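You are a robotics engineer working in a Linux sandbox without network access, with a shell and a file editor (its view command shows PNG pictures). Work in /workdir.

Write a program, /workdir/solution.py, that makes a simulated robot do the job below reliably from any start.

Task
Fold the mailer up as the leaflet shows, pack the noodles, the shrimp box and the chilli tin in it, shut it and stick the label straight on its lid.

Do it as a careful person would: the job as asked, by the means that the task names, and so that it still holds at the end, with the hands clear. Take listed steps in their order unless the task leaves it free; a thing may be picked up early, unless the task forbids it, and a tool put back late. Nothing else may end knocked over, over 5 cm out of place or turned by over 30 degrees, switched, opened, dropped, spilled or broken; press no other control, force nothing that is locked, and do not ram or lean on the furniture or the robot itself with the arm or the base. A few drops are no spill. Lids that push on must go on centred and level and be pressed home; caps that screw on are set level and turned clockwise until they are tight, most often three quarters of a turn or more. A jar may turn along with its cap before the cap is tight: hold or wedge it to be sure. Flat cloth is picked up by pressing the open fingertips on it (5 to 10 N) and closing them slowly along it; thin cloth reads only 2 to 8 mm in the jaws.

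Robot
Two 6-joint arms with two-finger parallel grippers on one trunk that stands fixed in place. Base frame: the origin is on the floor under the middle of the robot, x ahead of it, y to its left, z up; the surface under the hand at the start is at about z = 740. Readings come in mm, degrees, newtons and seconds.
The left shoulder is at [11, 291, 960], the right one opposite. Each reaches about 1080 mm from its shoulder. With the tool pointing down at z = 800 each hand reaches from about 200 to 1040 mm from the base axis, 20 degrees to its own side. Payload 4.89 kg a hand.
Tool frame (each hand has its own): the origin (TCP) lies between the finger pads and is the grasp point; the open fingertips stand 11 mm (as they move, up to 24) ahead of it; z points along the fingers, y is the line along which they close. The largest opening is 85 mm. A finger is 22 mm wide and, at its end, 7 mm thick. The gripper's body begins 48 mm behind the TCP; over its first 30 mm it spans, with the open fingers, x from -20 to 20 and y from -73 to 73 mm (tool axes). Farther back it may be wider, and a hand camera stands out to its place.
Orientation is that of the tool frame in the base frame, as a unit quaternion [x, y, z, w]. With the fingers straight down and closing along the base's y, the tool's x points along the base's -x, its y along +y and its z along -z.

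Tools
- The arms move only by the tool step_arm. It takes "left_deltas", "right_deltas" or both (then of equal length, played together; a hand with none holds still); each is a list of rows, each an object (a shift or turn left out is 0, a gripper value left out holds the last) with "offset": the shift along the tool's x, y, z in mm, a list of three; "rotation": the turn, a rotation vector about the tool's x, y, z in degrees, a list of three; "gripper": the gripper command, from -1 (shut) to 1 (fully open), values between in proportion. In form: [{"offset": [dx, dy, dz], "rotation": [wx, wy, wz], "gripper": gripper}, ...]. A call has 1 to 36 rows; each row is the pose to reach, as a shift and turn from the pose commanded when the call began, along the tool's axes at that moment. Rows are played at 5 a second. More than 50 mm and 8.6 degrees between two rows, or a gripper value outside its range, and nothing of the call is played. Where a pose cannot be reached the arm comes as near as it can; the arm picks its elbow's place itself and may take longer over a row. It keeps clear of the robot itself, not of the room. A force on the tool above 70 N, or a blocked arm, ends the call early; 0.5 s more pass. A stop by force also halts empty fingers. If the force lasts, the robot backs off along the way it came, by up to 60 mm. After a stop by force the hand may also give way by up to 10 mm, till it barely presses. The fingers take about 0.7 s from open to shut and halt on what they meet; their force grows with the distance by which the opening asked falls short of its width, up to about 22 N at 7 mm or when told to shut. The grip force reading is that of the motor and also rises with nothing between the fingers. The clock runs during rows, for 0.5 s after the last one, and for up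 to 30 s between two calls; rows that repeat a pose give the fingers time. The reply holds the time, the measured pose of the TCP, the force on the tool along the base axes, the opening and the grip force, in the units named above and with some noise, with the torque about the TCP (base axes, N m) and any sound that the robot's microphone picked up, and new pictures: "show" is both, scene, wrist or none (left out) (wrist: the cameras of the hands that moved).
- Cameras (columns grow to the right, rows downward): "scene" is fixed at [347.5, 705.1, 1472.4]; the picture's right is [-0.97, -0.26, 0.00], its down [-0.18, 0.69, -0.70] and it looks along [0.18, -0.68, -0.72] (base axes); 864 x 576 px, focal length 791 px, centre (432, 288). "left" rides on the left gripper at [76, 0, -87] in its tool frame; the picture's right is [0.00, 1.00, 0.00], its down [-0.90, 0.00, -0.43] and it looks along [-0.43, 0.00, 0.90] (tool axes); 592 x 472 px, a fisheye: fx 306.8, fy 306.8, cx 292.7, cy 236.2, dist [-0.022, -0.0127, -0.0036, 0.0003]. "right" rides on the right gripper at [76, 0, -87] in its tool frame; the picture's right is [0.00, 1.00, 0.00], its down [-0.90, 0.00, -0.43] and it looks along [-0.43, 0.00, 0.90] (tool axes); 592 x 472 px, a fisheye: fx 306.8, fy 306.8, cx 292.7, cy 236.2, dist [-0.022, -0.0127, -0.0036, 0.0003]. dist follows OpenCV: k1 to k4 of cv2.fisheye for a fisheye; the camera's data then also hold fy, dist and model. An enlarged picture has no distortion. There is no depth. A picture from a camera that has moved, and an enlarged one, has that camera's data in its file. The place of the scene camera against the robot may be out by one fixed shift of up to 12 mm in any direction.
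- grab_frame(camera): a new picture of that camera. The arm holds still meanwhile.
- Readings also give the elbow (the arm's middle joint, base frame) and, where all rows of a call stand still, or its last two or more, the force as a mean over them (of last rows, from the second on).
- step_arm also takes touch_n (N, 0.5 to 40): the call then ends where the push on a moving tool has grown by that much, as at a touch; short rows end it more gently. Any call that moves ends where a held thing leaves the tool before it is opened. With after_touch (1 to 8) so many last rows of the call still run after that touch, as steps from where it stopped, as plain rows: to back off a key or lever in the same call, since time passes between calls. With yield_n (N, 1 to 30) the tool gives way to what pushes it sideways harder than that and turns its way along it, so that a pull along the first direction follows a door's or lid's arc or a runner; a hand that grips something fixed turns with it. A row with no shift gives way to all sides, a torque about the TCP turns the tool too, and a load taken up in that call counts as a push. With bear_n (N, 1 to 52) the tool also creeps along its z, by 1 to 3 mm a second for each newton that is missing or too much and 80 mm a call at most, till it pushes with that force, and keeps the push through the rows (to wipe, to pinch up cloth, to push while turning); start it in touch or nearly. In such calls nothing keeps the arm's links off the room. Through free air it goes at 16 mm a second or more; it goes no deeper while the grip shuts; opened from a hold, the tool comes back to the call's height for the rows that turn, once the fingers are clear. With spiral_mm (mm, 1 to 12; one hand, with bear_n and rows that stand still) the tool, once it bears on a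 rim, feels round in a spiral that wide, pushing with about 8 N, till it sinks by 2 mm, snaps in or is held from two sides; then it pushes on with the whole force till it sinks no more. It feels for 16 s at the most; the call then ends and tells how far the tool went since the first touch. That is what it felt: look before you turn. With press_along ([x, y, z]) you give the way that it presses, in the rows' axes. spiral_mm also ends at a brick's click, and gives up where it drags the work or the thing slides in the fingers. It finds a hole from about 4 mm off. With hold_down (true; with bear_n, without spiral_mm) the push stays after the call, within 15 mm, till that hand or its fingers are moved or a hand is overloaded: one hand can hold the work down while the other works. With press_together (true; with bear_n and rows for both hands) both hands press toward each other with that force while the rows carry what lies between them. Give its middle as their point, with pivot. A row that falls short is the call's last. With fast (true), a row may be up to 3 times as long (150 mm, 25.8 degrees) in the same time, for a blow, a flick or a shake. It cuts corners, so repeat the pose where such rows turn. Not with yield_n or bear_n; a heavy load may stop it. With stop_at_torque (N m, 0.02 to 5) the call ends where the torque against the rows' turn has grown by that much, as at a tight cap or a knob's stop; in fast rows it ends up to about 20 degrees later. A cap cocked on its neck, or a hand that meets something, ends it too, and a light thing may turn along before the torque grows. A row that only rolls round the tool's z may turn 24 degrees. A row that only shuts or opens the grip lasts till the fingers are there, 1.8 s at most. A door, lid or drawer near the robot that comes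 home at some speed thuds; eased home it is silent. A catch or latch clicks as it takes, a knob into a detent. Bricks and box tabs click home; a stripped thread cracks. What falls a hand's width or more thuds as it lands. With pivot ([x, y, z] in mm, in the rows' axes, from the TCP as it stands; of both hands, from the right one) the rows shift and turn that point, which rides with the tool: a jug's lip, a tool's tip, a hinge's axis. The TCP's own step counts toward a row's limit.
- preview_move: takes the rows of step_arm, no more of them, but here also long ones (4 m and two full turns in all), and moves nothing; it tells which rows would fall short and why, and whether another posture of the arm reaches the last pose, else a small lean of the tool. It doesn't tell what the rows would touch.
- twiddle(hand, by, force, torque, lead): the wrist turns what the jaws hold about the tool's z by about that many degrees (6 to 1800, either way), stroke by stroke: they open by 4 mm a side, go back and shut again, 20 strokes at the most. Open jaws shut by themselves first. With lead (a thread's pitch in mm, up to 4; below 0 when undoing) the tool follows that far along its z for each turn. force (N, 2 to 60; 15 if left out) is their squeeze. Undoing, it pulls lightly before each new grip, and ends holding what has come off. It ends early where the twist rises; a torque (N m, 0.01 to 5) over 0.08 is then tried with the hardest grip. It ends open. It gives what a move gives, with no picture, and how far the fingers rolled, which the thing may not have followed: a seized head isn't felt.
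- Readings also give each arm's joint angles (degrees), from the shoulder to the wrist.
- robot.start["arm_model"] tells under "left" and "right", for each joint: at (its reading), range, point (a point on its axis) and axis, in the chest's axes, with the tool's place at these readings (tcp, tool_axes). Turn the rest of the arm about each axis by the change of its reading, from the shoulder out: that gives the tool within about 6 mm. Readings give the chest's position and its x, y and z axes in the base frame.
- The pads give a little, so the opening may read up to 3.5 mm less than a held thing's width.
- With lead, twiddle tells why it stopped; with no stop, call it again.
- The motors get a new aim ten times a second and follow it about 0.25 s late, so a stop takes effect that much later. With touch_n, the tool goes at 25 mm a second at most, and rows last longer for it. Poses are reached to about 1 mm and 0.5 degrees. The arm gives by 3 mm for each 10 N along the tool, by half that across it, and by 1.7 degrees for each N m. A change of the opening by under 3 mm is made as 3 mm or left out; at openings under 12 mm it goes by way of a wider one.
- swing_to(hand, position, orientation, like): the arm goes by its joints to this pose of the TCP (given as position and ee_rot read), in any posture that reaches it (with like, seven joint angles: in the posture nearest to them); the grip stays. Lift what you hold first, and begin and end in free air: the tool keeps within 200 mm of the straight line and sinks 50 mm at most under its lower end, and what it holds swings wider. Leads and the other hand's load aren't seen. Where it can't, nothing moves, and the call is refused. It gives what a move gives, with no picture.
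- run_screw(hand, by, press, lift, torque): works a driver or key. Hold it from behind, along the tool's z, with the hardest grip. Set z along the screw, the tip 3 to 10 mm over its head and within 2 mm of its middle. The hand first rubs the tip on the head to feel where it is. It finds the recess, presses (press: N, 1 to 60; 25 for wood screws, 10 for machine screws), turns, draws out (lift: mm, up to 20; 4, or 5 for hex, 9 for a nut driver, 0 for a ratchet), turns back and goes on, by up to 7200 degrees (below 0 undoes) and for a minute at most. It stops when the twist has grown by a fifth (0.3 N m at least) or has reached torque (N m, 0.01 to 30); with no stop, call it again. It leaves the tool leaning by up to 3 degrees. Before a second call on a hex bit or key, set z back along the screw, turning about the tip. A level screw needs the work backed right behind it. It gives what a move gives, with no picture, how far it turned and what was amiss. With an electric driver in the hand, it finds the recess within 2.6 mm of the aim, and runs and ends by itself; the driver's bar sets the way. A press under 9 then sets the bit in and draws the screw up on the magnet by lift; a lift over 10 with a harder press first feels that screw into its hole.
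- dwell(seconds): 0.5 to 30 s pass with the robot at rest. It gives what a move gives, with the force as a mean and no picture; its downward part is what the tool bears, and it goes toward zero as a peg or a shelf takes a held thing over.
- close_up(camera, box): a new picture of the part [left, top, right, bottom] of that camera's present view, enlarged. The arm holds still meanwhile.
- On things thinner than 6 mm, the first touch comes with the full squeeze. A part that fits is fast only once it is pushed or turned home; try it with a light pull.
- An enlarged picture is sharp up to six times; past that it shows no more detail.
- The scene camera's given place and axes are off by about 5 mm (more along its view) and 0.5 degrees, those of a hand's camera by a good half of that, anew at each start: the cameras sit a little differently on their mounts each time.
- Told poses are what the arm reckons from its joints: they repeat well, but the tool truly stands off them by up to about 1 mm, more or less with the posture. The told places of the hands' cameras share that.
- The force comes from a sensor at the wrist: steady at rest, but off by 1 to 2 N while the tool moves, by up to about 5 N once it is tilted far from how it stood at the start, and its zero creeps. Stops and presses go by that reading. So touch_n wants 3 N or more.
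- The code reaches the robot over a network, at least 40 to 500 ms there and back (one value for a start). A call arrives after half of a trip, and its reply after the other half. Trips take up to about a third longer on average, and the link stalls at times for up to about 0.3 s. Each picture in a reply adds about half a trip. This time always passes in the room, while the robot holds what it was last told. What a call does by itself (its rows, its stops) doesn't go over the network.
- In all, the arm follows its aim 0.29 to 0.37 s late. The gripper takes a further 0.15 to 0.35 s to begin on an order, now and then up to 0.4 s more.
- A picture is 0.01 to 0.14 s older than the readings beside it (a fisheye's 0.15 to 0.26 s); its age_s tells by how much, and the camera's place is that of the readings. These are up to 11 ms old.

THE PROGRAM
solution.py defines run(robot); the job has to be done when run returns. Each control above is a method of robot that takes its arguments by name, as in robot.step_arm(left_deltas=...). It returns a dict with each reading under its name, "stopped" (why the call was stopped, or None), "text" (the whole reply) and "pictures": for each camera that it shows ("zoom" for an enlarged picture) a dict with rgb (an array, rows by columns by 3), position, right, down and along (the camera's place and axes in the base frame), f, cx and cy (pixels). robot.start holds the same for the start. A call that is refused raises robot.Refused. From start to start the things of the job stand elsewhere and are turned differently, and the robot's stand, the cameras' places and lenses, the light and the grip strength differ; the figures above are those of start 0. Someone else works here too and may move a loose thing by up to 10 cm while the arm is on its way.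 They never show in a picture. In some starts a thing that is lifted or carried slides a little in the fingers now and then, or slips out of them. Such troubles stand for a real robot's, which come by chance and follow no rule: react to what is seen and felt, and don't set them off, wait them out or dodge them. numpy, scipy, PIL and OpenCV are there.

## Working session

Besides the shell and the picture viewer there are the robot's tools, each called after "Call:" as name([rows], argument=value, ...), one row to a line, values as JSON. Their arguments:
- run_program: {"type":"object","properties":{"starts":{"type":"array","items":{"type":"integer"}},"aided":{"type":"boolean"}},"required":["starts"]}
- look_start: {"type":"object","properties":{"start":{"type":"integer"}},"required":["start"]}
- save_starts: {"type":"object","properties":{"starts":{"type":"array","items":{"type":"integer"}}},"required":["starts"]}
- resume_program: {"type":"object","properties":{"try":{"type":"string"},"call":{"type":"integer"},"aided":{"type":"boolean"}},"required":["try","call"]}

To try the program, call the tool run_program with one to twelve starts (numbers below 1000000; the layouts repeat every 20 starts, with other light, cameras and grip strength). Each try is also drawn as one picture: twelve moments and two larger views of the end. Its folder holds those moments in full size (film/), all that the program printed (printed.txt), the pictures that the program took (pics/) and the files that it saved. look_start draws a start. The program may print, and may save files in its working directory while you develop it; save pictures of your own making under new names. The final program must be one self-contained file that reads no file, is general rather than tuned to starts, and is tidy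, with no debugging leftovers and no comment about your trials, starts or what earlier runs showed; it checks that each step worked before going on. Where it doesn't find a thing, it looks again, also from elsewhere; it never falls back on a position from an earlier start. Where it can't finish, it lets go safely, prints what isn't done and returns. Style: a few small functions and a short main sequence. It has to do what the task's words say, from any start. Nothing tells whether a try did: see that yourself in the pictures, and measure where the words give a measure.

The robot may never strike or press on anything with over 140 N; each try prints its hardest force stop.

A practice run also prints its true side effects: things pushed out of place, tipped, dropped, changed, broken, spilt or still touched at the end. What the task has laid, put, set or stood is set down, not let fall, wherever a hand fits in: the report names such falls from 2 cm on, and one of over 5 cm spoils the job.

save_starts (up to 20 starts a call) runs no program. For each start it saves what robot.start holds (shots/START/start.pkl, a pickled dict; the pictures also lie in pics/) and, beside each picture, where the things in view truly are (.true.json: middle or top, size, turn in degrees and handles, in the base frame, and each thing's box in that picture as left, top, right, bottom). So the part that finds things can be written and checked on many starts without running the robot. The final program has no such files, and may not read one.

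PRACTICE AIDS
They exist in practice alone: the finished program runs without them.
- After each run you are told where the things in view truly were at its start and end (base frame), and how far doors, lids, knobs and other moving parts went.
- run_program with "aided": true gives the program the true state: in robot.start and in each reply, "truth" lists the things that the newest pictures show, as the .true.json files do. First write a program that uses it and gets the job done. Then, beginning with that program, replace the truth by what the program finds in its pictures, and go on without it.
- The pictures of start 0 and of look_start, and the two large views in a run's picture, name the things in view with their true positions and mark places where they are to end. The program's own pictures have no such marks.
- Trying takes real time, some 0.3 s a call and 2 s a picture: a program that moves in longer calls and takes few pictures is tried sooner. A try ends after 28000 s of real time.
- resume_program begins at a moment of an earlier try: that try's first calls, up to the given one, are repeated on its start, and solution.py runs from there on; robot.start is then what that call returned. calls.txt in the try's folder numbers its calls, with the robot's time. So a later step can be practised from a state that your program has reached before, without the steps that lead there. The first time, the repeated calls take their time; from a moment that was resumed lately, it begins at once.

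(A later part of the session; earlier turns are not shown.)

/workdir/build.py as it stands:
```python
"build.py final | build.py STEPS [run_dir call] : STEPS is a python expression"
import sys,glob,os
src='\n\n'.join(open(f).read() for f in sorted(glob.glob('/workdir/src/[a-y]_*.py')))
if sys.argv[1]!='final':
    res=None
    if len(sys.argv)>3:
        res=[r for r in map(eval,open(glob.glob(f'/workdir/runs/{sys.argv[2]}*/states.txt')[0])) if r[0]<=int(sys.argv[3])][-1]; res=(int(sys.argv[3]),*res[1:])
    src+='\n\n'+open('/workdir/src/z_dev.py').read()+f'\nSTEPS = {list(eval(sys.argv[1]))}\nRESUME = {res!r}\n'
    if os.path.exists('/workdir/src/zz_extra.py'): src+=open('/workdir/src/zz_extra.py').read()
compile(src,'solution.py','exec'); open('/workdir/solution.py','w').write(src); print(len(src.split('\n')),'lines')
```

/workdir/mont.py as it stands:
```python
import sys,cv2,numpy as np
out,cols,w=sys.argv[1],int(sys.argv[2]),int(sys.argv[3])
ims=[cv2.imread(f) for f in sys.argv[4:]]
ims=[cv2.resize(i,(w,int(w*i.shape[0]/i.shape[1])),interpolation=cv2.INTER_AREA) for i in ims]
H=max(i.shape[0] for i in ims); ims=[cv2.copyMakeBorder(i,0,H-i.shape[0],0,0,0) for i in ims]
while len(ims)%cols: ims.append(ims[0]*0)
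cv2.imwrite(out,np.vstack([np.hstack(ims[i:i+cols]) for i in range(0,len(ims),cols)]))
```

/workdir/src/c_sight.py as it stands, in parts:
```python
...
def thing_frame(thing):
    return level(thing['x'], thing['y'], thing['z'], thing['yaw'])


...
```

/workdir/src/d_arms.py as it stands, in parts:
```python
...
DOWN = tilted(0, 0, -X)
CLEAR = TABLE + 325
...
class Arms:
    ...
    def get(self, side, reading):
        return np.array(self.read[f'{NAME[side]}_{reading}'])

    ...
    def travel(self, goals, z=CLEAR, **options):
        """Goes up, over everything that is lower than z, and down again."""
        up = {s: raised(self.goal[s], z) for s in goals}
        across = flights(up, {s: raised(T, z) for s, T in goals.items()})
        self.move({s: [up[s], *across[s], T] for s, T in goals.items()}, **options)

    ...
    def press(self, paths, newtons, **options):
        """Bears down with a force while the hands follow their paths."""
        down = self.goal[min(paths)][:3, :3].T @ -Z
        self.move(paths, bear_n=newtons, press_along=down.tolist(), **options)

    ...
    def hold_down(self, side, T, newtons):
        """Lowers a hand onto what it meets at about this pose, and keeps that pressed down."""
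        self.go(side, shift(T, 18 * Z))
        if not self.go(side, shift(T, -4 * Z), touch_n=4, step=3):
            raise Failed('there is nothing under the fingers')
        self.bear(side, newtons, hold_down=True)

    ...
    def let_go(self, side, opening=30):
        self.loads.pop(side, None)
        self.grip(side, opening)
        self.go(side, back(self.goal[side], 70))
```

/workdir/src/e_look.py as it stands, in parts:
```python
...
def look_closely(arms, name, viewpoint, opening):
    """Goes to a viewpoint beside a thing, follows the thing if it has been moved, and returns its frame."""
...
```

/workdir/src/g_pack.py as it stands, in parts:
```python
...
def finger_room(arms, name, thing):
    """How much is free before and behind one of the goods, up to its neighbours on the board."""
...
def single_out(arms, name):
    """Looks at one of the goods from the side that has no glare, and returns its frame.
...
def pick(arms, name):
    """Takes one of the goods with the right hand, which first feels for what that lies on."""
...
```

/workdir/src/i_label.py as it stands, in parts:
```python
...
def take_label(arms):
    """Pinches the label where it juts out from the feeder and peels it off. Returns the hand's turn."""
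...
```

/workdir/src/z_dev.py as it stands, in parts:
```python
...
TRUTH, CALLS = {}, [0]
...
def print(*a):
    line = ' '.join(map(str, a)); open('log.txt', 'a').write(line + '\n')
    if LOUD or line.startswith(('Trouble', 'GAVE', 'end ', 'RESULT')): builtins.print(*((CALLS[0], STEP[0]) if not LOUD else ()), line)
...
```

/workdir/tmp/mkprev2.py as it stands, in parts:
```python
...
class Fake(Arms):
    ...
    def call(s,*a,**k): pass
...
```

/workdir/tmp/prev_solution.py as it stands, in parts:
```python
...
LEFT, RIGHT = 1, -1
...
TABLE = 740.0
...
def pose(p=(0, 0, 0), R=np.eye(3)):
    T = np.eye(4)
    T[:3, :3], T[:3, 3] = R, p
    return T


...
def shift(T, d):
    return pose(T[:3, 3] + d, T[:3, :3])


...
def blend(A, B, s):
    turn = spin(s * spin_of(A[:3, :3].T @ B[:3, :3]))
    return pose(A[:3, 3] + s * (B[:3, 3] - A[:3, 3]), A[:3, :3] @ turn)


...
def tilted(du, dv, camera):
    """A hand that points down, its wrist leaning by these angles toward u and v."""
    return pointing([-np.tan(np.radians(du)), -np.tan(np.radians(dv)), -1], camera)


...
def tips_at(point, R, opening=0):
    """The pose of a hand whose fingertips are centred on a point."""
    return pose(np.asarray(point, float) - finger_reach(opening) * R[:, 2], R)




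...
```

Call:
run_program(starts=[19], aided=true)

```text
start 19: the program ran to its end; ended at 16 s after 183 calls; force stops 0; side effects: none; picture: runs/088_start19/film.png
truly, at the start (base frame, mm): mailer middle [529.0, 116.0, 741.0], turned -87.0 degrees; noodles middle [700.0, -257.0, 758.0], turned -72.0 degrees; mailer inside top [533.0, 117.0, 743.0], turned -87.0 degrees; shrimp box middle [614.0, -277.0, 758.0], turned -77.0 degrees; chilli tin middle [531.0, -306.0, 758.0], turned -74.0 degrees; label middle [615.0, 493.0, 815.0], turned -111.0 degrees; mailer left back ear middle [620.0, 244.0, 741.0], turned to 0.0 degrees (shut 90.0, open 0.0); mailer left wall top middle [521.0, 291.0, 741.0], turned to 0.0 degrees (shut 90.0, open 0.0); mailer left outer wall middle [522.0, 251.0, 741.0], turned to 0.0 degrees (shut 90.0, open 0.0); mailer left inner wall middle [519.0, 330.0, 741.0], turned to 0.0 degrees (shut 90.0, open 0.0); goods board middle [616.0, -282.0, 745.0], turned -74.0 degrees; mailer left lid wing middle [718.0, 240.0, 741.0], turned to 0.0 degrees (shut 90.0, open 0.0); label feeder middle [649.0, 480.0, 777.0], turned -111.0 degrees; mailer back wall middle [627.0, 121.0, 741.0], turned to -0.0 degrees (shut 90.0, open 0.0); mailer left front ear middle [427.0, 234.0, 741.0], turned to -0.0 degrees (shut 90.0, open 0.0); mailer lid middle [723.0, 126.0, 741.0], turned to 0.0 degrees (shut 90.0, open 0.0)
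truly, at the end (base frame, mm): mailer middle [529.0, 116.0, 741.0], turned -87.0 degrees; noodles middle [700.0, -257.0, 758.0], turned -72.0 degrees; mailer inside top [533.0, 117.0, 743.0], turned -87.0 degrees; shrimp box middle [614.0, -277.0, 758.0], turned -77.0 degrees; chilli tin middle [531.0, -306.0, 758.0], turned -74.0 degrees; label middle [615.0, 493.0, 815.0], turned -111.0 degrees; mailer left front ear middle [427.0, 234.0, 741.0], turned to -0.0 degrees (shut 90.0, open 0.0); mailer left outer wall middle [522.0, 251.0, 741.0], turned to 0.0 degrees (shut 90.0, open 0.0); mailer left wall top middle [521.0, 291.0, 741.0], turned to 0.0 degrees (shut 90.0, open 0.0); mailer front wall middle [431.0, 112.0, 741.0], turned to 0.0 degrees (shut 90.0, open 0.0); mailer right inner wall middle [540.0, -97.0, 741.0], turned to 0.0 degrees (shut 90.0, open 0.0); mailer left inner wall middle [519.0, 330.0, 741.0], turned to 0.0 degrees (shut 90.0, open 0.0); mailer left back ear middle [620.0, 244.0, 741.0], turned to 0.0 degrees (shut 90.0, open 0.0); goods board middle [616.0, -282.0, 745.0], turned -74.0 degrees; mailer right wall top middle [538.0, -58.0, 741.0], turned to 0.0 degrees (shut 90.0, open 0.0); mailer back wall middle [627.0, 121.0, 741.0], turned to -0.0 degrees (shut 90.0, open 0.0)
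truly, parts that move: mailer left back ear turns from 90 (shut) to 0 (open) degrees: 0 at the start, 0 to 0 on the way, 0 at the end; mailer left wall top turns from 90 (shut) to 0 (open) degrees: 0 at the start, 0 to 0 on the way, 0 at the end; mailer left outer wall turns from 90 (shut) to 0 (open) degrees: 0 at the start, 0 to 0 on the way, 0 at the end; mailer left inner wall turns from 90 (shut) to 0 (open) degrees: 0 at the start, 0 to 0 on the way, 0 at the end; mailer left lid wing turns from 90 (shut) to 0 (open) degrees: 0 at the start, 0 to 0 on the way, 0 at the end; mailer back wall turns from 90 (shut) to 0 (open) degrees: -0 at the start, -0 to -0 on the way, -0 at the end; mailer left front ear turns from 90 (shut) to 0 (open) degrees: -0 at the start, -0 to -0 on the way, -0 at the end; mailer lid turns from 90 (shut) to 0 (open) degrees: 0 at the start, 0 to 0 on the way, 0 at the end
400 320 -35 turn 30; 400 320 0 turn 75; (400, 320, 35) 12 FAILED the label is out of reach
400 400 -35 turn 30; 400 400 0 turn 60; (400, 400, 35) 12 FAILED the label is out of reach
400 480 -35 turn 0; 400 480 0 turn 45; (400, 480, 35) 12 FAILED the label is out of reach
440 320 -35 turn 30; 440 320 0 turn 75; (440, 320, 35) 12 FAILED the label is out of reach
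440 400 -35 turn 30; 440 400 0 turn 60; (440, 400, 35) 12 FAILED the label is out of reach
440 480 -35 turn 0; 440 480 0 turn 30; (440, 480, 35) 12 FAILED the label is out of reach
480 320 -35 turn 30; 480 320 0 turn 60; 480 320 35 turn 0; 480 400 -35 turn 30; 480 400 0 turn 45; (480, 400, 35) 12 FAILED the label is out of reach
480 480 -35 turn 0; 480 480 0 turn 30; 480 480 35 turn 75;
```

```bash
cd /workdir; ls src; python build.py 'range(14)'
```

```text
a_geometry.py
b_mailer.py
c_sight.py
d_arms.py
e_look.py
f_tray.py
g_pack.py
h_lid.py
i_label.py
j_main.py
z_dev.py
1383 lines
```

Call:
run_program(starts=[36,39,60,65,66,68])

```text
start 36: the program ran to its end; ended at 709 s after 317 calls; force stops 0; side effects: none; picture: runs/089_start36/film.png
truly, at the start (base frame, mm): mailer middle [559.0, 68.0, 741.0], turned -120.0 degrees; noodles middle [642.0, -281.0, 758.0], turned -88.0 degrees; mailer inside top [562.0, 66.0, 743.0], turned -120.0 degrees; shrimp box middle [554.0, -276.0, 758.0], turned -93.0 degrees; chilli tin middle [466.0, -280.0, 758.0], turned -90.0 degrees; label middle [574.0, 434.0, 815.0], turned -97.0 degrees; goods board middle [554.0, -281.0, 745.0], turned -90.0 degrees; mailer right lid wing middle [671.0, -128.0, 741.0], turned to 0.0 degrees (shut 90.0, open 0.0); mailer right back ear middle [582.0, -86.0, 741.0], turned to 0.0 degrees (shut 90.0, open 0.0); mailer right inner wall middle [452.0, -118.0, 741.0], turned to 0.0 degrees (shut 90.0, open 0.0); mailer left front ear middle [536.0, 223.0, 741.0], turned to -0.0 degrees (shut 90.0, open 0.0); mailer right wall top middle [472.0, -83.0, 741.0], turned to 0.0 degrees (shut 90.0, open 0.0); mailer right outer wall middle [492.0, -49.0, 741.0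], turned to 0.0 degrees (shut 90.0, open 0.0); mailer front wall middle [474.0, 117.0, 741.0], turned to 0.0 degrees (shut 90.0, open 0.0); mailer left outer wall middle [626.0, 185.0, 741.0], turned to 0.0 degrees (shut 90.0, open 0.0); mailer left wall top middle [646.0, 220.0, 741.0], turned to 0.0 degrees (shut 90.0, open 0.0)
truly, at the end (base frame, mm): label middle [526.0, 65.0, 814.0], turned -89.0 degrees; mailer right wall top middle [525.0, -9.0, 814.0], turned to 93.1 degrees (shut 90.0, open 0.0); mailer left wall top middle [525.0, 181.0, 814.0], turned to 93.3 degrees (shut 90.0, open 0.0); mailer right lid wing middle [526.0, 1.0, 785.0], turned to 94.4 degrees (shut 90.0, open 0.0); mailer left lid wing middle [527.0, 171.0, 785.0], turned to 94.4 degrees (shut 90.0, open 0.0); mailer right outer wall middle [525.0, -13.0, 778.0], turned to 89.6 degrees (shut 90.0, open 0.0); mailer left outer wall middle [525.0, 184.0, 778.0], turned to 89.6 degrees (shut 90.0, open 0.0); mailer right inner wall middle [525.0, -5.0, 778.0], turned to 86.3 degrees (shut 90.0, open 0.0); mailer left inner wall middle [525.0, 177.0, 778.0], turned to 86.1 degrees (shut 90.0, open 0.0); mailer lid middle [526.0, 86.0, 812.0], turned to 91.5 degrees (shut 90.0, open 0.0); mailer front wall middle [463.0, 86.0, 778.0], turned to 89.4 degrees (shut 90.0, open 0.0); mailer back wall middle [586.0, 86.0, 778.0], turned to 90.7 degrees (shut 90.0, open 0.0); mailer tuck flap middle [466.0, 86.0, 777.0], turned to 88.1 degrees (shut 90.0, open 0.0); label feeder middle [589.0, 432.0, 777.0], turned -95.0 degrees; goods board middle [555.0, -281.0, 745.0], turned -90.0 degrees
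truly, parts that move: mailer right lid wing turns from 90 (shut) to 0 (open) degrees: 0 at the start, 0 to 172 on the way, 94.4 at the end; mailer right back ear turns from 90 (shut) to 0 (open) degrees: 0 at the start, -49 to 165.2 on the way, 89.6 at the end; mailer right inner wall turns from 90 (shut) to 0 (open) degrees: 0 at the start, -0.5 to 110.4 on the way, 86.3 at the end; mailer left front ear turns from 90 (shut) to 0 (open) degrees: -0 at the start, -70.6 to 167 on the way, 89.6 at the end; mailer right wall top turns from 90 (shut) to 0 (open) degrees: 0 at the start, -0.5 to 99.1 on the way, 93.1 at the end; mailer right outer wall turns from 90 (shut) to 0 (open) degrees: 0 at the start, 0 to 90.3 on the way, 89.6 at the end; mailer front wall turns from 90 (shut) to 0 (open) degrees: 0 at the start, 0 to 159.1 on the way, 89.4 at the end; mailer left outer wall turns from 90 (shut) to 0 (open) degrees: 0 at the start, 0 to 90.3 on the way, 89.6 at the end
317 smooth_label() end call 317 t 707.8

start 39: the program ran to its end; ended at 738 s after 314 calls; force stops 0; side effects: none; picture: runs/089_start39/film.png
truly, at the start (base frame, mm): mailer middle [529.0, 116.0, 741.0], turned -87.0 degrees; noodles middle [700.0, -257.0, 758.0], turned -72.0 degrees; mailer inside top [533.0, 117.0, 743.0], turned -87.0 degrees; shrimp box middle [614.0, -277.0, 758.0], turned -77.0 degrees; chilli tin middle [531.0, -306.0, 758.0], turned -74.0 degrees; label middle [615.0, 493.0, 815.0], turned -111.0 degrees; goods board middle [616.0, -282.0, 745.0], turned -74.0 degrees; mailer left back ear middle [620.0, 244.0, 741.0], turned to 0.0 degrees (shut 90.0, open 0.0); mailer left outer wall middle [522.0, 251.0, 741.0], turned to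 0.0 degrees (shut 90.0, open 0.0); mailer left wall top middle [521.0, 291.0, 741.0], turned to 0.0 degrees (shut 90.0, open 0.0); mailer left lid wing middle [718.0, 240.0, 741.0], turned to 0.0 degrees (shut 90.0, open 0.0); mailer back wall middle [627.0, 121.0, 741.0], turned to -0.0 degrees (shut 90.0, open 0.0); mailer left inner wall middle [519.0, 330.0, 741.0], turned to 0.0 degrees (shut 90.0, open 0.0); mailer lid middle [723.0, 126.0, 741.0], turned to 0.0 degrees (shut 90.0, open 0.0); mailer left front ear middle [427.0, 234.0, 741.0], turned to -0.0 degrees (shut 90.0, open 0.0); label feeder middle [649.0, 480.0, 777.0], turned -111.0 degrees
truly, at the end (base frame, mm): label middle [523.0, 95.0, 814.0], turned -89.0 degrees; mailer right wall top middle [521.0, 21.0, 814.0], turned to 93.2 degrees (shut 90.0, open 0.0); mailer left wall top middle [521.0, 211.0, 814.0], turned to 93.2 degrees (shut 90.0, open 0.0); mailer right lid wing middle [522.0, 31.0, 785.0], turned to 94.6 degrees (shut 90.0, open 0.0); mailer left lid wing middle [523.0, 201.0, 785.0], turned to 94.5 degrees (shut 90.0, open 0.0); mailer right outer wall middle [521.0, 17.0, 778.0], turned to 89.6 degrees (shut 90.0, open 0.0); mailer left outer wall middle [521.0, 214.0, 778.0], turned to 89.6 degrees (shut 90.0, open 0.0); mailer right inner wall middle [521.0, 25.0, 778.0], turned to 86.2 degrees (shut 90.0, open 0.0); mailer lid middle [522.0, 116.0, 812.0], turned to 91.5 degrees (shut 90.0, open 0.0); mailer left inner wall middle [521.0, 207.0, 778.0], turned to 86.3 degrees (shut 90.0, open 0.0); mailer back wall middle [582.0, 116.0, 778.0], turned to 90.7 degrees (shut 90.0, open 0.0); mailer front wall middle [459.0, 116.0, 778.0], turned to 89.4 degrees (shut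 90.0, open 0.0); label feeder middle [640.0, 481.0, 777.0], turned -109.0 degrees; goods board middle [616.0, -282.0, 745.0], turned -74.0 degrees
truly, parts that move: mailer left back ear turns from 90 (shut) to 0 (open) degrees: 0 at the start, -51.6 to 172 on the way, 89.6 at the end; mailer left outer wall turns from 90 (shut) to 0 (open) degrees: 0 at the start, 0 to 90.4 on the way, 89.6 at the end; mailer left wall top turns from 90 (shut) to 0 (open) degrees: 0 at the start, 0 to 98.2 on the way, 93.2 at the end; mailer left lid wing turns from 90 (shut) to 0 (open) degrees: 0 at the start, -1.4 to 172 on the way, 94.5 at the end; mailer back wall turns from 90 (shut) to 0 (open) degrees: -0 at the start, -0 to 154.6 on the way, 90.7 at the end; mailer left inner wall turns from 90 (shut) to 0 (open) degrees: 0 at the start, -0.1 to 109.8 on the way, 86.3 at the end; mailer lid turns from 90 (shut) to 0 (open) degrees: 0 at the start, -11.3 to 91.5 on the way, 91.5 at the end; mailer left front ear turns from 90 (shut) to 0 (open) degrees: -0 at the start, -69.4 to 167.6 on the way, 89.6 at the end
314 smooth_label() end call 314 t 736.0

start 60: the program ran to its end; ended at 751 s after 314 calls; force stops 0; side effects: none; picture: runs/089_start60/film.png
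truly, at the start (base frame, mm): mailer middle [443.0, -2.0, 741.0], turned -93.0 degrees; noodles middle [568.0, -365.0, 758.0], turned -83.0 degrees; mailer inside top [447.0, -2.0, 743.0], turned -93.0 degrees; shrimp box middle [480.0, -368.0, 758.0], turned -88.0 degrees; chilli tin middle [393.0, -381.0, 758.0], turned -85.0 degrees; label middle [518.0, 290.0, 815.0], turned -57.0 degrees; mailer left back ear middle [547.0, 115.0, 741.0], turned to 0.0 degrees (shut 90.0, open 0.0); mailer left lid wing middle [644.0, 101.0, 741.0], turned to 0.0 degrees (shut 90.0, open 0.0); mailer back wall middle [541.0, -8.0, 741.0], turned to -0.0 degrees (shut 90.0, open 0.0); mailer left outer wall middle [451.0, 133.0, 741.0], turned to 0.0 degrees (shut 90.0, open 0.0); mailer left wall top middle [453.0, 173.0, 741.0], turned to 0.0 degrees (shut 90.0, open 0.0); mailer lid middle [637.0, -13.0, 741.0], turned to -0.0 degrees (shut 90.0, open 0.0); mailer left inner wall middle [455.0, 212.0, 741.0], turned to 0.0 degrees (shut 90.0, open 0.0); label feeder middle [549.0, 310.0, 777.0], turned -57.0 degrees; goods board middle [480.0, -373.0, 745.0], turned -85.0 degrees; mailer left front ear middle [354.0, 126.0, 741.0], turned to -0.0 degrees (shut 90.0, open 0.0)
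truly, at the end (base frame, mm): label middle [499.0, -48.0, 814.0], turned -89.0 degrees; mailer right wall top middle [500.0, -121.0, 814.0], turned to 93.0 degrees (shut 90.0, open 0.0); mailer left wall top middle [500.0, 69.0, 814.0], turned to 93.2 degrees (shut 90.0, open 0.0); mailer right lid wing middle [502.0, -111.0, 785.0], turned to 94.3 degrees (shut 90.0, open 0.0); mailer left lid wing middle [502.0, 59.0, 785.0], turned to 94.4 degrees (shut 90.0, open 0.0); mailer left outer wall middle [500.0, 72.0, 778.0], turned to 89.6 degrees (shut 90.0, open 0.0); mailer right outer wall middle [500.0, -125.0, 778.0], turned to 89.6 degrees (shut 90.0, open 0.0); mailer right inner wall middle [500.0, -118.0, 778.0], turned to 86.4 degrees (shut 90.0, open 0.0); mailer lid middle [501.0, -26.0, 812.0], turned to 91.5 degrees (shut 90.0, open 0.0); label feeder middle [548.0, 309.0, 777.0], turned -56.0 degrees; mailer back wall middle [561.0, -26.0, 778.0], turned to 90.7 degrees (shut 90.0, open 0.0); mailer front wall middle [438.0, -26.0, 778.0], turned to 89.4 degrees (shut 90.0, open 0.0); mailer tuck flap middle [441.0, -26.0, 777.0], turned to 88.1 degrees (shut 90.0, open 0.0); goods board middle [480.0, -373.0, 745.0], turned -85.0 degrees
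truly, parts that move: mailer left back ear turns from 90 (shut) to 0 (open) degrees: 0 at the start, -49 to 172 on the way, 89.6 at the end; mailer left lid wing turns from 90 (shut) to 0 (open) degrees: 0 at the start, -1.5 to 172 on the way, 94.4 at the end; mailer back wall turns from 90 (shut) to 0 (open) degrees: -0 at the start, -0 to 153.9 on the way, 90.7 at the end; mailer left outer wall turns from 90 (shut) to 0 (open) degrees: 0 at the start, -0.5 to 90.4 on the way, 89.6 at the end; mailer left wall top turns from 90 (shut) to 0 (open) degrees: 0 at the start, 0 to 98.4 on the way, 93.2 at the end; mailer lid turns from 90 (shut) to 0 (open) degrees: -0 at the start, -11.1 to 91.5 on the way, 91.5 at the end; mailer left inner wall turns from 90 (shut) to 0 (open) degrees: 0 at the start, 0 to 110.4 on the way, 86.2 at the end; mailer left front ear turns from 90 (shut) to 0 (open) degrees: -0 at the start, -71.8 to 165.9 on the way, 89.6 at the end
314 smooth_label() end call 314 t 748.0

start 65: the program ran to its end; ended at 784 s after 354 calls; force stops 0; side effects: none; picture: runs/089_start65/film.png
truly, at the start (base frame, mm): mailer middle [508.0, 64.0, 741.0], turned -127.0 degrees; noodles middle [591.0, -301.0, 758.0], turned -89.0 degrees; mailer inside top [511.0, 61.0, 743.0], turned -127.0 degrees; shrimp box middle [503.0, -295.0, 758.0], turned -94.0 degrees; chilli tin middle [415.0, -299.0, 758.0], turned -91.0 degrees; label middle [571.0, 423.0, 815.0], turned -106.0 degrees; goods board middle [503.0, -300.0, 745.0], turned -91.0 degrees; mailer left outer wall middle [588.0, 172.0, 741.0], turned to 0.0 degrees (shut 90.0, open 0.0); mailer left front ear middle [503.0, 220.0, 741.0], turned to -0.0 degrees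 (shut 90.0, open 0.0); mailer left wall top middle [612.0, 204.0, 741.0], turned to 0.0 degrees (shut 90.0, open 0.0); mailer front wall middle [429.0, 122.0, 741.0], turned to 0.0 degrees (shut 90.0, open 0.0); mailer left inner wall middle [635.0, 236.0, 741.0], turned to 0.0 degrees (shut 90.0, open 0.0); mailer right lid wing middle [596.0, -144.0, 741.0], turned to 0.0 degrees (shut 90.0, open 0.0); mailer left back ear middle [658.0, 105.0, 741.0], turned to 0.0 degrees (shut 90.0, open 0.0); mailer back wall middle [587.0, 5.0, 741.0], turned to -0.0 degrees (shut 90.0, open 0.0); mailer tuck flap middle [739.0, -107.0, 741.0], turned to -0.0 degrees (shut 90.0, open 0.0)
truly, at the end (base frame, mm): label middle [503.0, 40.0, 814.0], turned -89.0 degrees; mailer right wall top middle [503.0, -33.0, 814.0], turned to 93.6 degrees (shut 90.0, open 0.0); mailer left wall top middle [501.0, 157.0, 814.0], turned to 93.2 degrees (shut 90.0, open 0.0); mailer right lid wing middle [505.0, -23.0, 785.0], turned to 94.6 degrees (shut 90.0, open 0.0); mailer left lid wing middle [503.0, 147.0, 785.0], turned to 94.1 degrees (shut 90.0, open 0.0); mailer right outer wall middle [503.0, -36.0, 778.0], turned to 89.6 degrees (shut 90.0, open 0.0); mailer left outer wall middle [501.0, 161.0, 778.0], turned to 89.6 degrees (shut 90.0, open 0.0); mailer right inner wall middle [503.0, -29.0, 778.0], turned to 85.8 degrees (shut 90.0, open 0.0); mailer left inner wall middle [501.0, 153.0, 778.0], turned to 86.2 degrees (shut 90.0, open 0.0); mailer lid middle [503.0, 62.0, 812.0], turned to 91.5 degrees (shut 90.0, open 0.0); mailer front wall middle [440.0, 61.0, 778.0], turned to 89.4 degrees (shut 90.0, open 0.0); mailer back wall middle [563.0, 63.0, 778.0], turned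 to 90.7 degrees (shut 90.0, open 0.0); label feeder middle [603.0, 413.0, 777.0], turned -105.0 degrees; goods board middle [503.0, -300.0, 745.0], turned -91.0 degrees
truly, parts that move: mailer left outer wall turns from 90 (shut) to 0 (open) degrees: 0 at the start, 0 to 90.4 on the way, 89.6 at the end; mailer left front ear turns from 90 (shut) to 0 (open) degrees: -0 at the start, -69.3 to 168.2 on the way, 89.6 at the end; mailer left wall top turns from 90 (shut) to 0 (open) degrees: 0 at the start, 0 to 99 on the way, 93.2 at the end; mailer front wall turns from 90 (shut) to 0 (open) degrees: 0 at the start, 0 to 158.7 on the way, 89.4 at the end; mailer left inner wall turns from 90 (shut) to 0 (open) degrees: 0 at the start, -0.1 to 110.4 on the way, 86.2 at the end; mailer right lid wing turns from 90 (shut) to 0 (open) degrees: 0 at the start, 0 to 172 on the way, 94.6 at the end; mailer left back ear turns from 90 (shut) to 0 (open) degrees: 0 at the start, -51.2 to 168.7 on the way, 89.6 at the end; mailer back wall turns from 90 (shut) to 0 (open) degrees: -0 at the start, -0 to 154.5 on the way, 90.7 at the end
186 pack('noodles',) Trouble: the noodles slipped from the fingers.
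354 smooth_label() end call 354 t 782.2

start 66: the program ran to its end; ended at 675 s after 318 calls; force stops 0; side effects: none; picture: runs/089_start66/film.png
truly, at the start (base frame, mm): mailer middle [609.0, 79.0, 741.0], turned -61.0 degrees; noodles middle [643.0, -324.0, 758.0], turned -80.0 degrees; mailer inside top [612.0, 81.0, 743.0], turned -61.0 degrees; shrimp box middle [555.0, -332.0, 758.0], turned -85.0 degrees; chilli tin middle [469.0, -349.0, 758.0], turned -82.0 degrees; label middle [587.0, 400.0, 815.0], turned -109.0 degrees; mailer left outer wall middle [543.0, 197.0, 741.0], turned to 0.0 degrees (shut 90.0, open 0.0); mailer left front ear middle [465.0, 139.0, 741.0], turned to -0.0 degrees (shut 90.0, open 0.0); mailer left wall top middle [524.0, 232.0, 741.0], turned to 0.0 degrees (shut 90.0, open 0.0); mailer left inner wall middle [505.0, 266.0, 741.0], turned to 0.0 degrees (shut 90.0, open 0.0); mailer front wall middle [524.0, 31.0, 741.0], turned to 0.0 degrees (shut 90.0, open 0.0); mailer left back ear middle [634.0, 233.0, 741.0], turned to 0.0 degrees (shut 90.0, open 0.0); mailer back wall middle [695.0, 127.0, 741.0], turned to -0.0 degrees (shut 90.0, open 0.0); goods board middle [556.0, -337.0, 745.0], turned -82.0 degrees; label feeder middle [622.0, 388.0, 777.0], turned -109.0 degrees; mailer left lid wing middle [723.0, 274.0, 741.0], turned to 0.0 degrees (shut 90.0, open 0.0)
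truly, at the end (base frame, mm): label middle [521.0, 14.0, 814.0], turned -89.0 degrees; mailer right wall top middle [521.0, -60.0, 814.0], turned to 93.5 degrees (shut 90.0, open 0.0); mailer left wall top middle [521.0, 131.0, 814.0], turned to 93.6 degrees (shut 90.0, open 0.0); mailer right lid wing middle [523.0, -49.0, 785.0], turned to 94.3 degrees (shut 90.0, open 0.0); mailer left lid wing middle [522.0, 121.0, 785.0], turned to 94.1 degrees (shut 90.0, open 0.0); mailer right outer wall middle [521.0, -63.0, 778.0], turned to 89.6 degrees (shut 90.0, open 0.0); mailer left outer wall middle [521.0, 134.0, 778.0], turned to 89.6 degrees (shut 90.0, open 0.0); mailer right inner wall middle [521.0, -56.0, 778.0], turned to 86.0 degrees (shut 90.0, open 0.0); mailer left inner wall middle [521.0, 127.0, 778.0], turned to 85.9 degrees (shut 90.0, open 0.0); mailer lid middle [522.0, 36.0, 812.0], turned to 91.5 degrees (shut 90.0, open 0.0); mailer back wall middle [582.0, 36.0, 778.0], turned to 90.7 degrees (shut 90.0, open 0.0); mailer front wall middle [459.0, 35.0, 778.0], turned to 89.4 degrees (shut 90.0, open 0.0); mailer tuck flap middle [462.0, 35.0, 777.0], turned to 88.1 degrees (shut 90.0, open 0.0); label feeder middle [620.0, 388.0, 777.0], turned -107.0 degrees; goods board middle [556.0, -337.0, 745.0], turned -82.0 degrees
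truly, parts that move: mailer left outer wall turns from 90 (shut) to 0 (open) degrees: 0 at the start, 0 to 90.3 on the way, 89.6 at the end; mailer left front ear turns from 90 (shut) to 0 (open) degrees: -0 at the start, -70.9 to 167.3 on the way, 89.6 at the end; mailer left wall top turns from 90 (shut) to 0 (open) degrees: 0 at the start, 0 to 98.4 on the way, 93.6 at the end; mailer left inner wall turns from 90 (shut) to 0 (open) degrees: 0 at the start, 0 to 111 on the way, 85.9 at the end; mailer front wall turns from 90 (shut) to 0 (open) degrees: 0 at the start, 0 to 159.2 on the way, 89.4 at the end; mailer left back ear turns from 90 (shut) to 0 (open) degrees: 0 at the start, -49.8 to 172 on the way, 89.6 at the end; mailer back wall turns from 90 (shut) to 0 (open) degrees: -0 at the start, -0 to 154.2 on the way, 90.7 at the end; mailer left lid wing turns from 90 (shut) to 0 (open) degrees: 0 at the start, 0 to 172 on the way, 94.1 at the end
318 smooth_label() end call 318 t 674.1

start 68: the program ran to its end; ended at 673 s after 318 calls; force stops 0; side effects: none; picture: runs/089_start68/film.png
truly, at the start (base frame, mm): mailer middle [440.0, 51.0, 741.0], turned -116.0 degrees; noodles middle [556.0, -299.0, 758.0], turned -93.0 degrees; mailer inside top [444.0, 49.0, 743.0], turned -116.0 degrees; shrimp box middle [469.0, -287.0, 758.0], turned -98.0 degrees; chilli tin middle [381.0, -284.0, 758.0], turned -95.0 degrees; label middle [532.0, 468.0, 815.0], turned -91.0 degrees; mailer left inner wall middle [534.0, 243.0, 741.0], turned to 0.0 degrees (shut 90.0, open 0.0); mailer left wall top middle [517.0, 208.0, 741.0], turned to 0.0 degrees (shut 90.0, open 0.0); mailer left outer wall middle [500.0, 172.0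, 741.0], turned to 0.0 degrees (shut 90.0, open 0.0); mailer left back ear middle [581.0, 119.0, 741.0], turned to 0.0 degrees (shut 90.0, open 0.0); label feeder middle [569.0, 468.0, 777.0], turned -91.0 degrees; goods board middle [468.0, -292.0, 745.0], turned -95.0 degrees; mailer left front ear middle [407.0, 204.0, 741.0], turned to -0.0 degrees (shut 90.0, open 0.0); mailer left lid wing middle [665.0, 68.0, 741.0], turned to 0.0 degrees (shut 90.0, open 0.0); mailer right lid wing middle [565.0, -137.0, 741.0], turned to 0.0 degrees (shut 90.0, open 0.0); mailer back wall middle [529.0, 8.0, 741.0], turned to -0.0 degrees (shut 90.0, open 0.0)
truly, at the end (base frame, mm): label middle [503.0, 81.0, 814.0], turned -89.0 degrees; mailer left wall top middle [501.0, 199.0, 814.0], turned to 93.1 degrees (shut 90.0, open 0.0); mailer right wall top middle [502.0, 8.0, 814.0], turned to 93.1 degrees (shut 90.0, open 0.0); mailer left lid wing middle [503.0, 189.0, 785.0], turned to 93.6 degrees (shut 90.0, open 0.0); mailer right lid wing middle [503.0, 19.0, 785.0], turned to 94.0 degrees (shut 90.0, open 0.0); mailer left outer wall middle [501.0, 202.0, 778.0], turned to 89.6 degrees (shut 90.0, open 0.0); mailer right outer wall middle [502.0, 5.0, 778.0], turned to 89.6 degrees (shut 90.0, open 0.0); mailer left inner wall middle [501.0, 195.0, 778.0], turned to 86.3 degrees (shut 90.0, open 0.0); mailer right inner wall middle [502.0, 12.0, 778.0], turned to 86.3 degrees (shut 90.0, open 0.0); mailer lid middle [502.0, 104.0, 812.0], turned to 91.5 degrees (shut 90.0, open 0.0); mailer back wall middle [562.0, 104.0, 778.0], turned to 90.7 degrees (shut 90.0, open 0.0); mailer front wall middle [440.0, 103.0, 778.0], turned to 89.4 degrees (shut 90.0, open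 0.0); mailer tuck flap middle [443.0, 103.0, 777.0], turned to 88.1 degrees (shut 90.0, open 0.0); label feeder middle [568.0, 467.0, 777.0], turned -90.0 degrees; goods board middle [468.0, -292.0, 745.0], turned -95.0 degrees
truly, parts that move: mailer left inner wall turns from 90 (shut) to 0 (open) degrees: 0 at the start, -0.1 to 110.2 on the way, 86.3 at the end; mailer left wall top turns from 90 (shut) to 0 (open) degrees: 0 at the start, 0 to 99.1 on the way, 93.1 at the end; mailer left outer wall turns from 90 (shut) to 0 (open) degrees: 0 at the start, 0 to 90.3 on the way, 89.6 at the end; mailer left back ear turns from 90 (shut) to 0 (open) degrees: 0 at the start, -50.9 to 169.8 on the way, 89.6 at the end; mailer left front ear turns from 90 (shut) to 0 (open) degrees: -0 at the start, -66.1 to 167.2 on the way, 89.6 at the end; mailer left lid wing turns from 90 (shut) to 0 (open) degrees: 0 at the start, -1.2 to 172 on the way, 93.6 at the end; mailer right lid wing turns from 90 (shut) to 0 (open) degrees: 0 at the start, 0 to 172 on the way, 94 at the end; mailer back wall turns from 90 (shut) to 0 (open) degrees: -0 at the start, -0 to 154.5 on the way, 90.7 at the end
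318 smooth_label() end call 318 t 672.5
```

```bash
cd /workdir; sed -n '/== pack/,$p' runs/089_start36/log.txt; cat tmp/sel.py; ls runs/089_start36/pics | tail -60 | grep png | tr '\n' ' '
```

```text
== pack ['noodles' '3'] call 171 t 385.1
  see 174 [523.   84.5  -0.8] err  mf 0.000/1 0.3s
  see 178 [523.3  84.8  -0.5] err  mf 0.001/1 0.2s
  spot 180 noodles [ 644. -283.  750.    2.    1.] None
== pack ['shrimp box' '20'] call 189 t 428.9
  spot 191 shrimp box [ 554. -277.  750.   -2.    1.] None
== pack ['chilli tin' '36'] call 200 t 458.5
  spot 202 chilli tin [ 467.  -280.   750.     0.     0.9] None
== fold_wing [-1] call 211 t 487.1
    stop 218 stopped in row 3 (left hand): the held thing left the tool; the commanded pose is now the measured o
  see 221 [524.7  84.9  -0.5] err  mf 0.000/1 0.6s RW=93/?
== fold_wing [1] call 221 t 508.4
  see 224 [524.1  85.2  -0.5] err  mf 0.000/1 0.2s
  see 228 [524.4  85.6  -0.5] err  mf 0.000/1 0.2s
    stop 235 stopped in row 3 (right hand): the held thing left the tool; the commanded pose is now the measured 
  see 238 [524.9  84.5  -0.3] err  mf 0.000/1 0.5s LW=94/?
== crease_flap () call 238 t 543.3
  see 241 [524.8  85.   -0.3] err  mf 0.000/1 0.2s
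  see 245 [525.1  85.9  -0.3] err  mf 0.000/1 0.2s
  see 254 [525.   85.4  -0.2] err  mf 0.000/1 0.3s lid=4/? flap=40/?
== shut_lid () call 254 t 576.9
  lidcheck [0.] 91 None
== put_label () call 262 t 598.3
  see 265 [524.6  84.2  -0.2] err  mf 0.000/1 0.2s
  see 269 [524.5  85.6  -0.3] err  mf 0.000/1 0.3s
  spot 272 label [573.5 434.2 815.   -6.9 103.1] None
    preview every row is in reach
    stop 285 stopped in row 2 (right hand): the held thing left the tool; the commanded pose is now the measured 
== smooth_label () call 294 t 674.3
end call 317 t 707.8
"sel.py cols width run:n ... -> tmp/o.png"
import sys,glob,os
fs=[glob.glob(f"/workdir/runs/{a.split(':')[0]}*/pics/{int(a.split(':')[1]):03d}_*.png")[0] for a in sys.argv[3:]]
os.system(f"python /workdir/mont.py /workdir/tmp/o.png {sys.argv[1]} {sys.argv[2]} "+' '.join(fs))
199_left.png 207_left.png 208_right.png 211_right.png 216_right.png 218_right.png 219_right.png 230_right.png 231_right.png 242_right.png 243_right.png 262_left.png 263_right.png 266_left.png 270_left.png 280_left.png 281_right.png 284_left.png 289_left.png 298_left.png 306_left.png 307_right.png 310_left.png 314_left.png 315_left.png 318_left.png 362_right.png 363_scene.png 364_left.png 365_right.png 
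```

View /workdir/runs/089_start36/film.png

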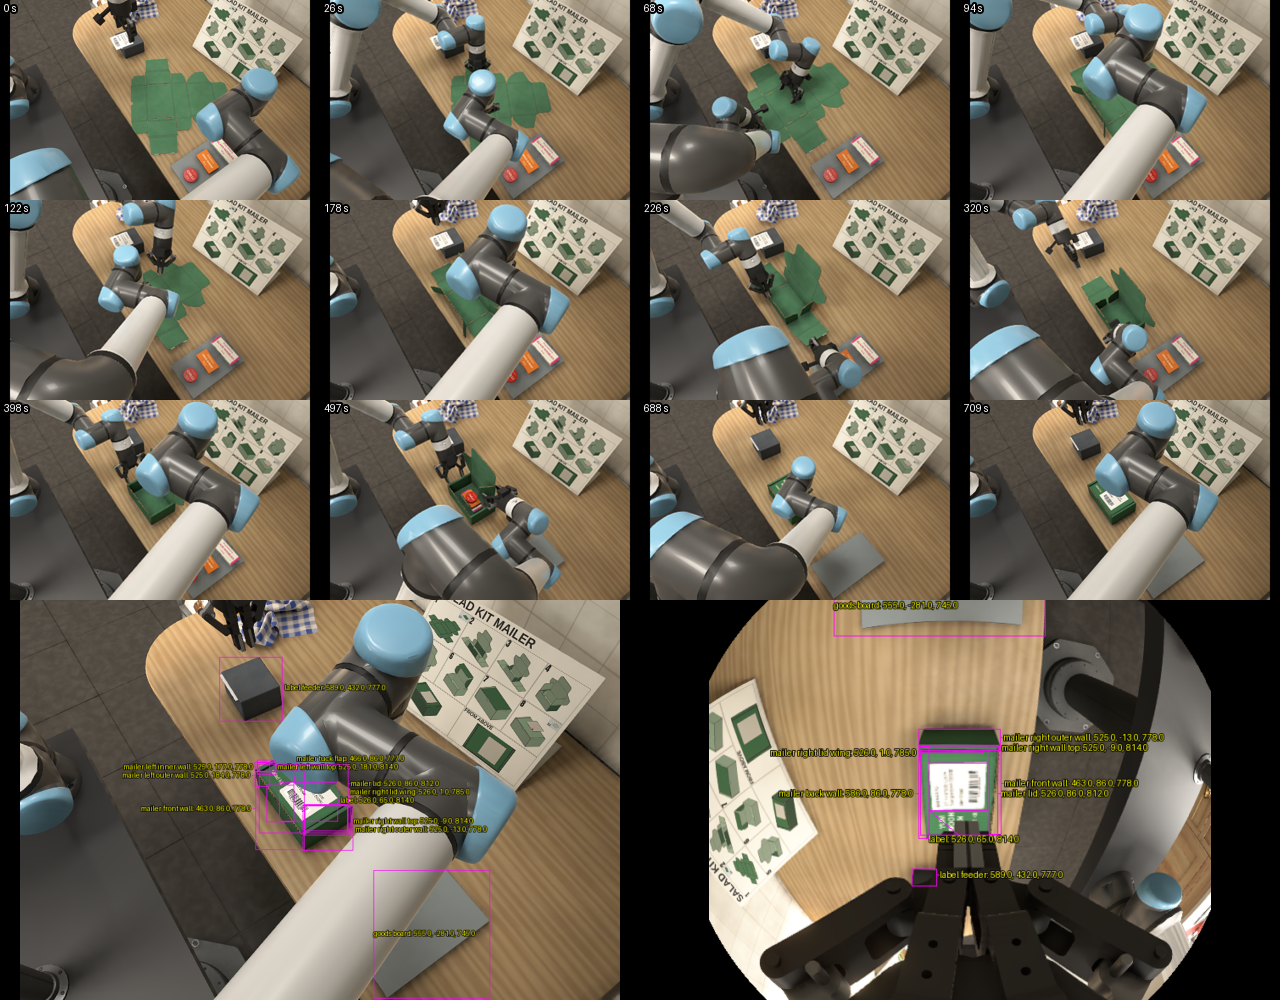

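```bash
cd /workdir && cat > src/zz_extra.py <<'EOF'
LOUD = False
def tell(arms, tag, *names, cam='right'):
    TRUTH.clear(); arms.call('grab_frame', camera=cam)
    print('RESULT', tag, *(f"{n[:7]} {TRUTH[n]['centre']} {TRUTH[n]['yaw']}" for n in names if n in TRUTH))
def EXTRA(arms, box):
    thing = single_out(arms, 'noodles')
    before, behind = finger_room(arms, 'noodles', thing)
    way = -(before - 6) if before < behind else behind - 6
    tell(arms, f'room {before:.0f} {behind:.0f}', 'noodles', 'shrimp box')
    top = thing @ tips_at(17 * Z, tilted(0, 0, -Y))
    arms.travel({RIGHT: shift(top, 30 * Z)}, grip=0)
    arms.hold_down(RIGHT, top, 6)
    arms.press({RIGHT: [shift(arms.goal[RIGHT], way * thing[:3, 0])]}, 6, step=3, rest=2)
    thing = look_closely(arms, 'noodles', lambda x, y: pose((x, min(y + 170, -100), CLEAR), DOWN), 72)
    tell(arms, f"crowded {finger_room(arms, 'noodles', thing).round()}", 'noodles', 'shrimp box')
    grip = pick(arms, 'noodles')
    tell(arms, f"picked {arms.get(RIGHT, 'grip_width')} at {grip[:3, 3].round()}", 'noodles', 'shrimp box')
    arms.let_go(RIGHT, 60)
    L = thing_frame(arms.seen['label'])
    arms.travel({RIGHT: pose((L[0, 3], 0, TABLE + 250), tilted(0, -30, -Y))})
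    go = arms.go
    def slow(side, *poses, **o):
        if o.get('step') == 2:
            tell(arms, 'gripped', 'label feeder', 'label')
            r = go(side, *poses, **o); tell(arms, f"up14 {arms.get(LEFT, 'contact_force')}", 'label feeder', 'label'); return r
        if o.get('step') == 15:
            A = arms.goal[LEFT]
            for s in (.1, .2, .4, 1):
                go(side, blend(A, poses[0], s), **o); tell(arms, f"up{14 + 76 * s:.0f} {arms.get(LEFT, 'contact_force')}", 'label feeder', 'label')
            return
        return go(side, *poses, **o)
    arms.go = slow
    take_label(arms)
EOF
python build.py '[]'
```

```text
1416 lines
```

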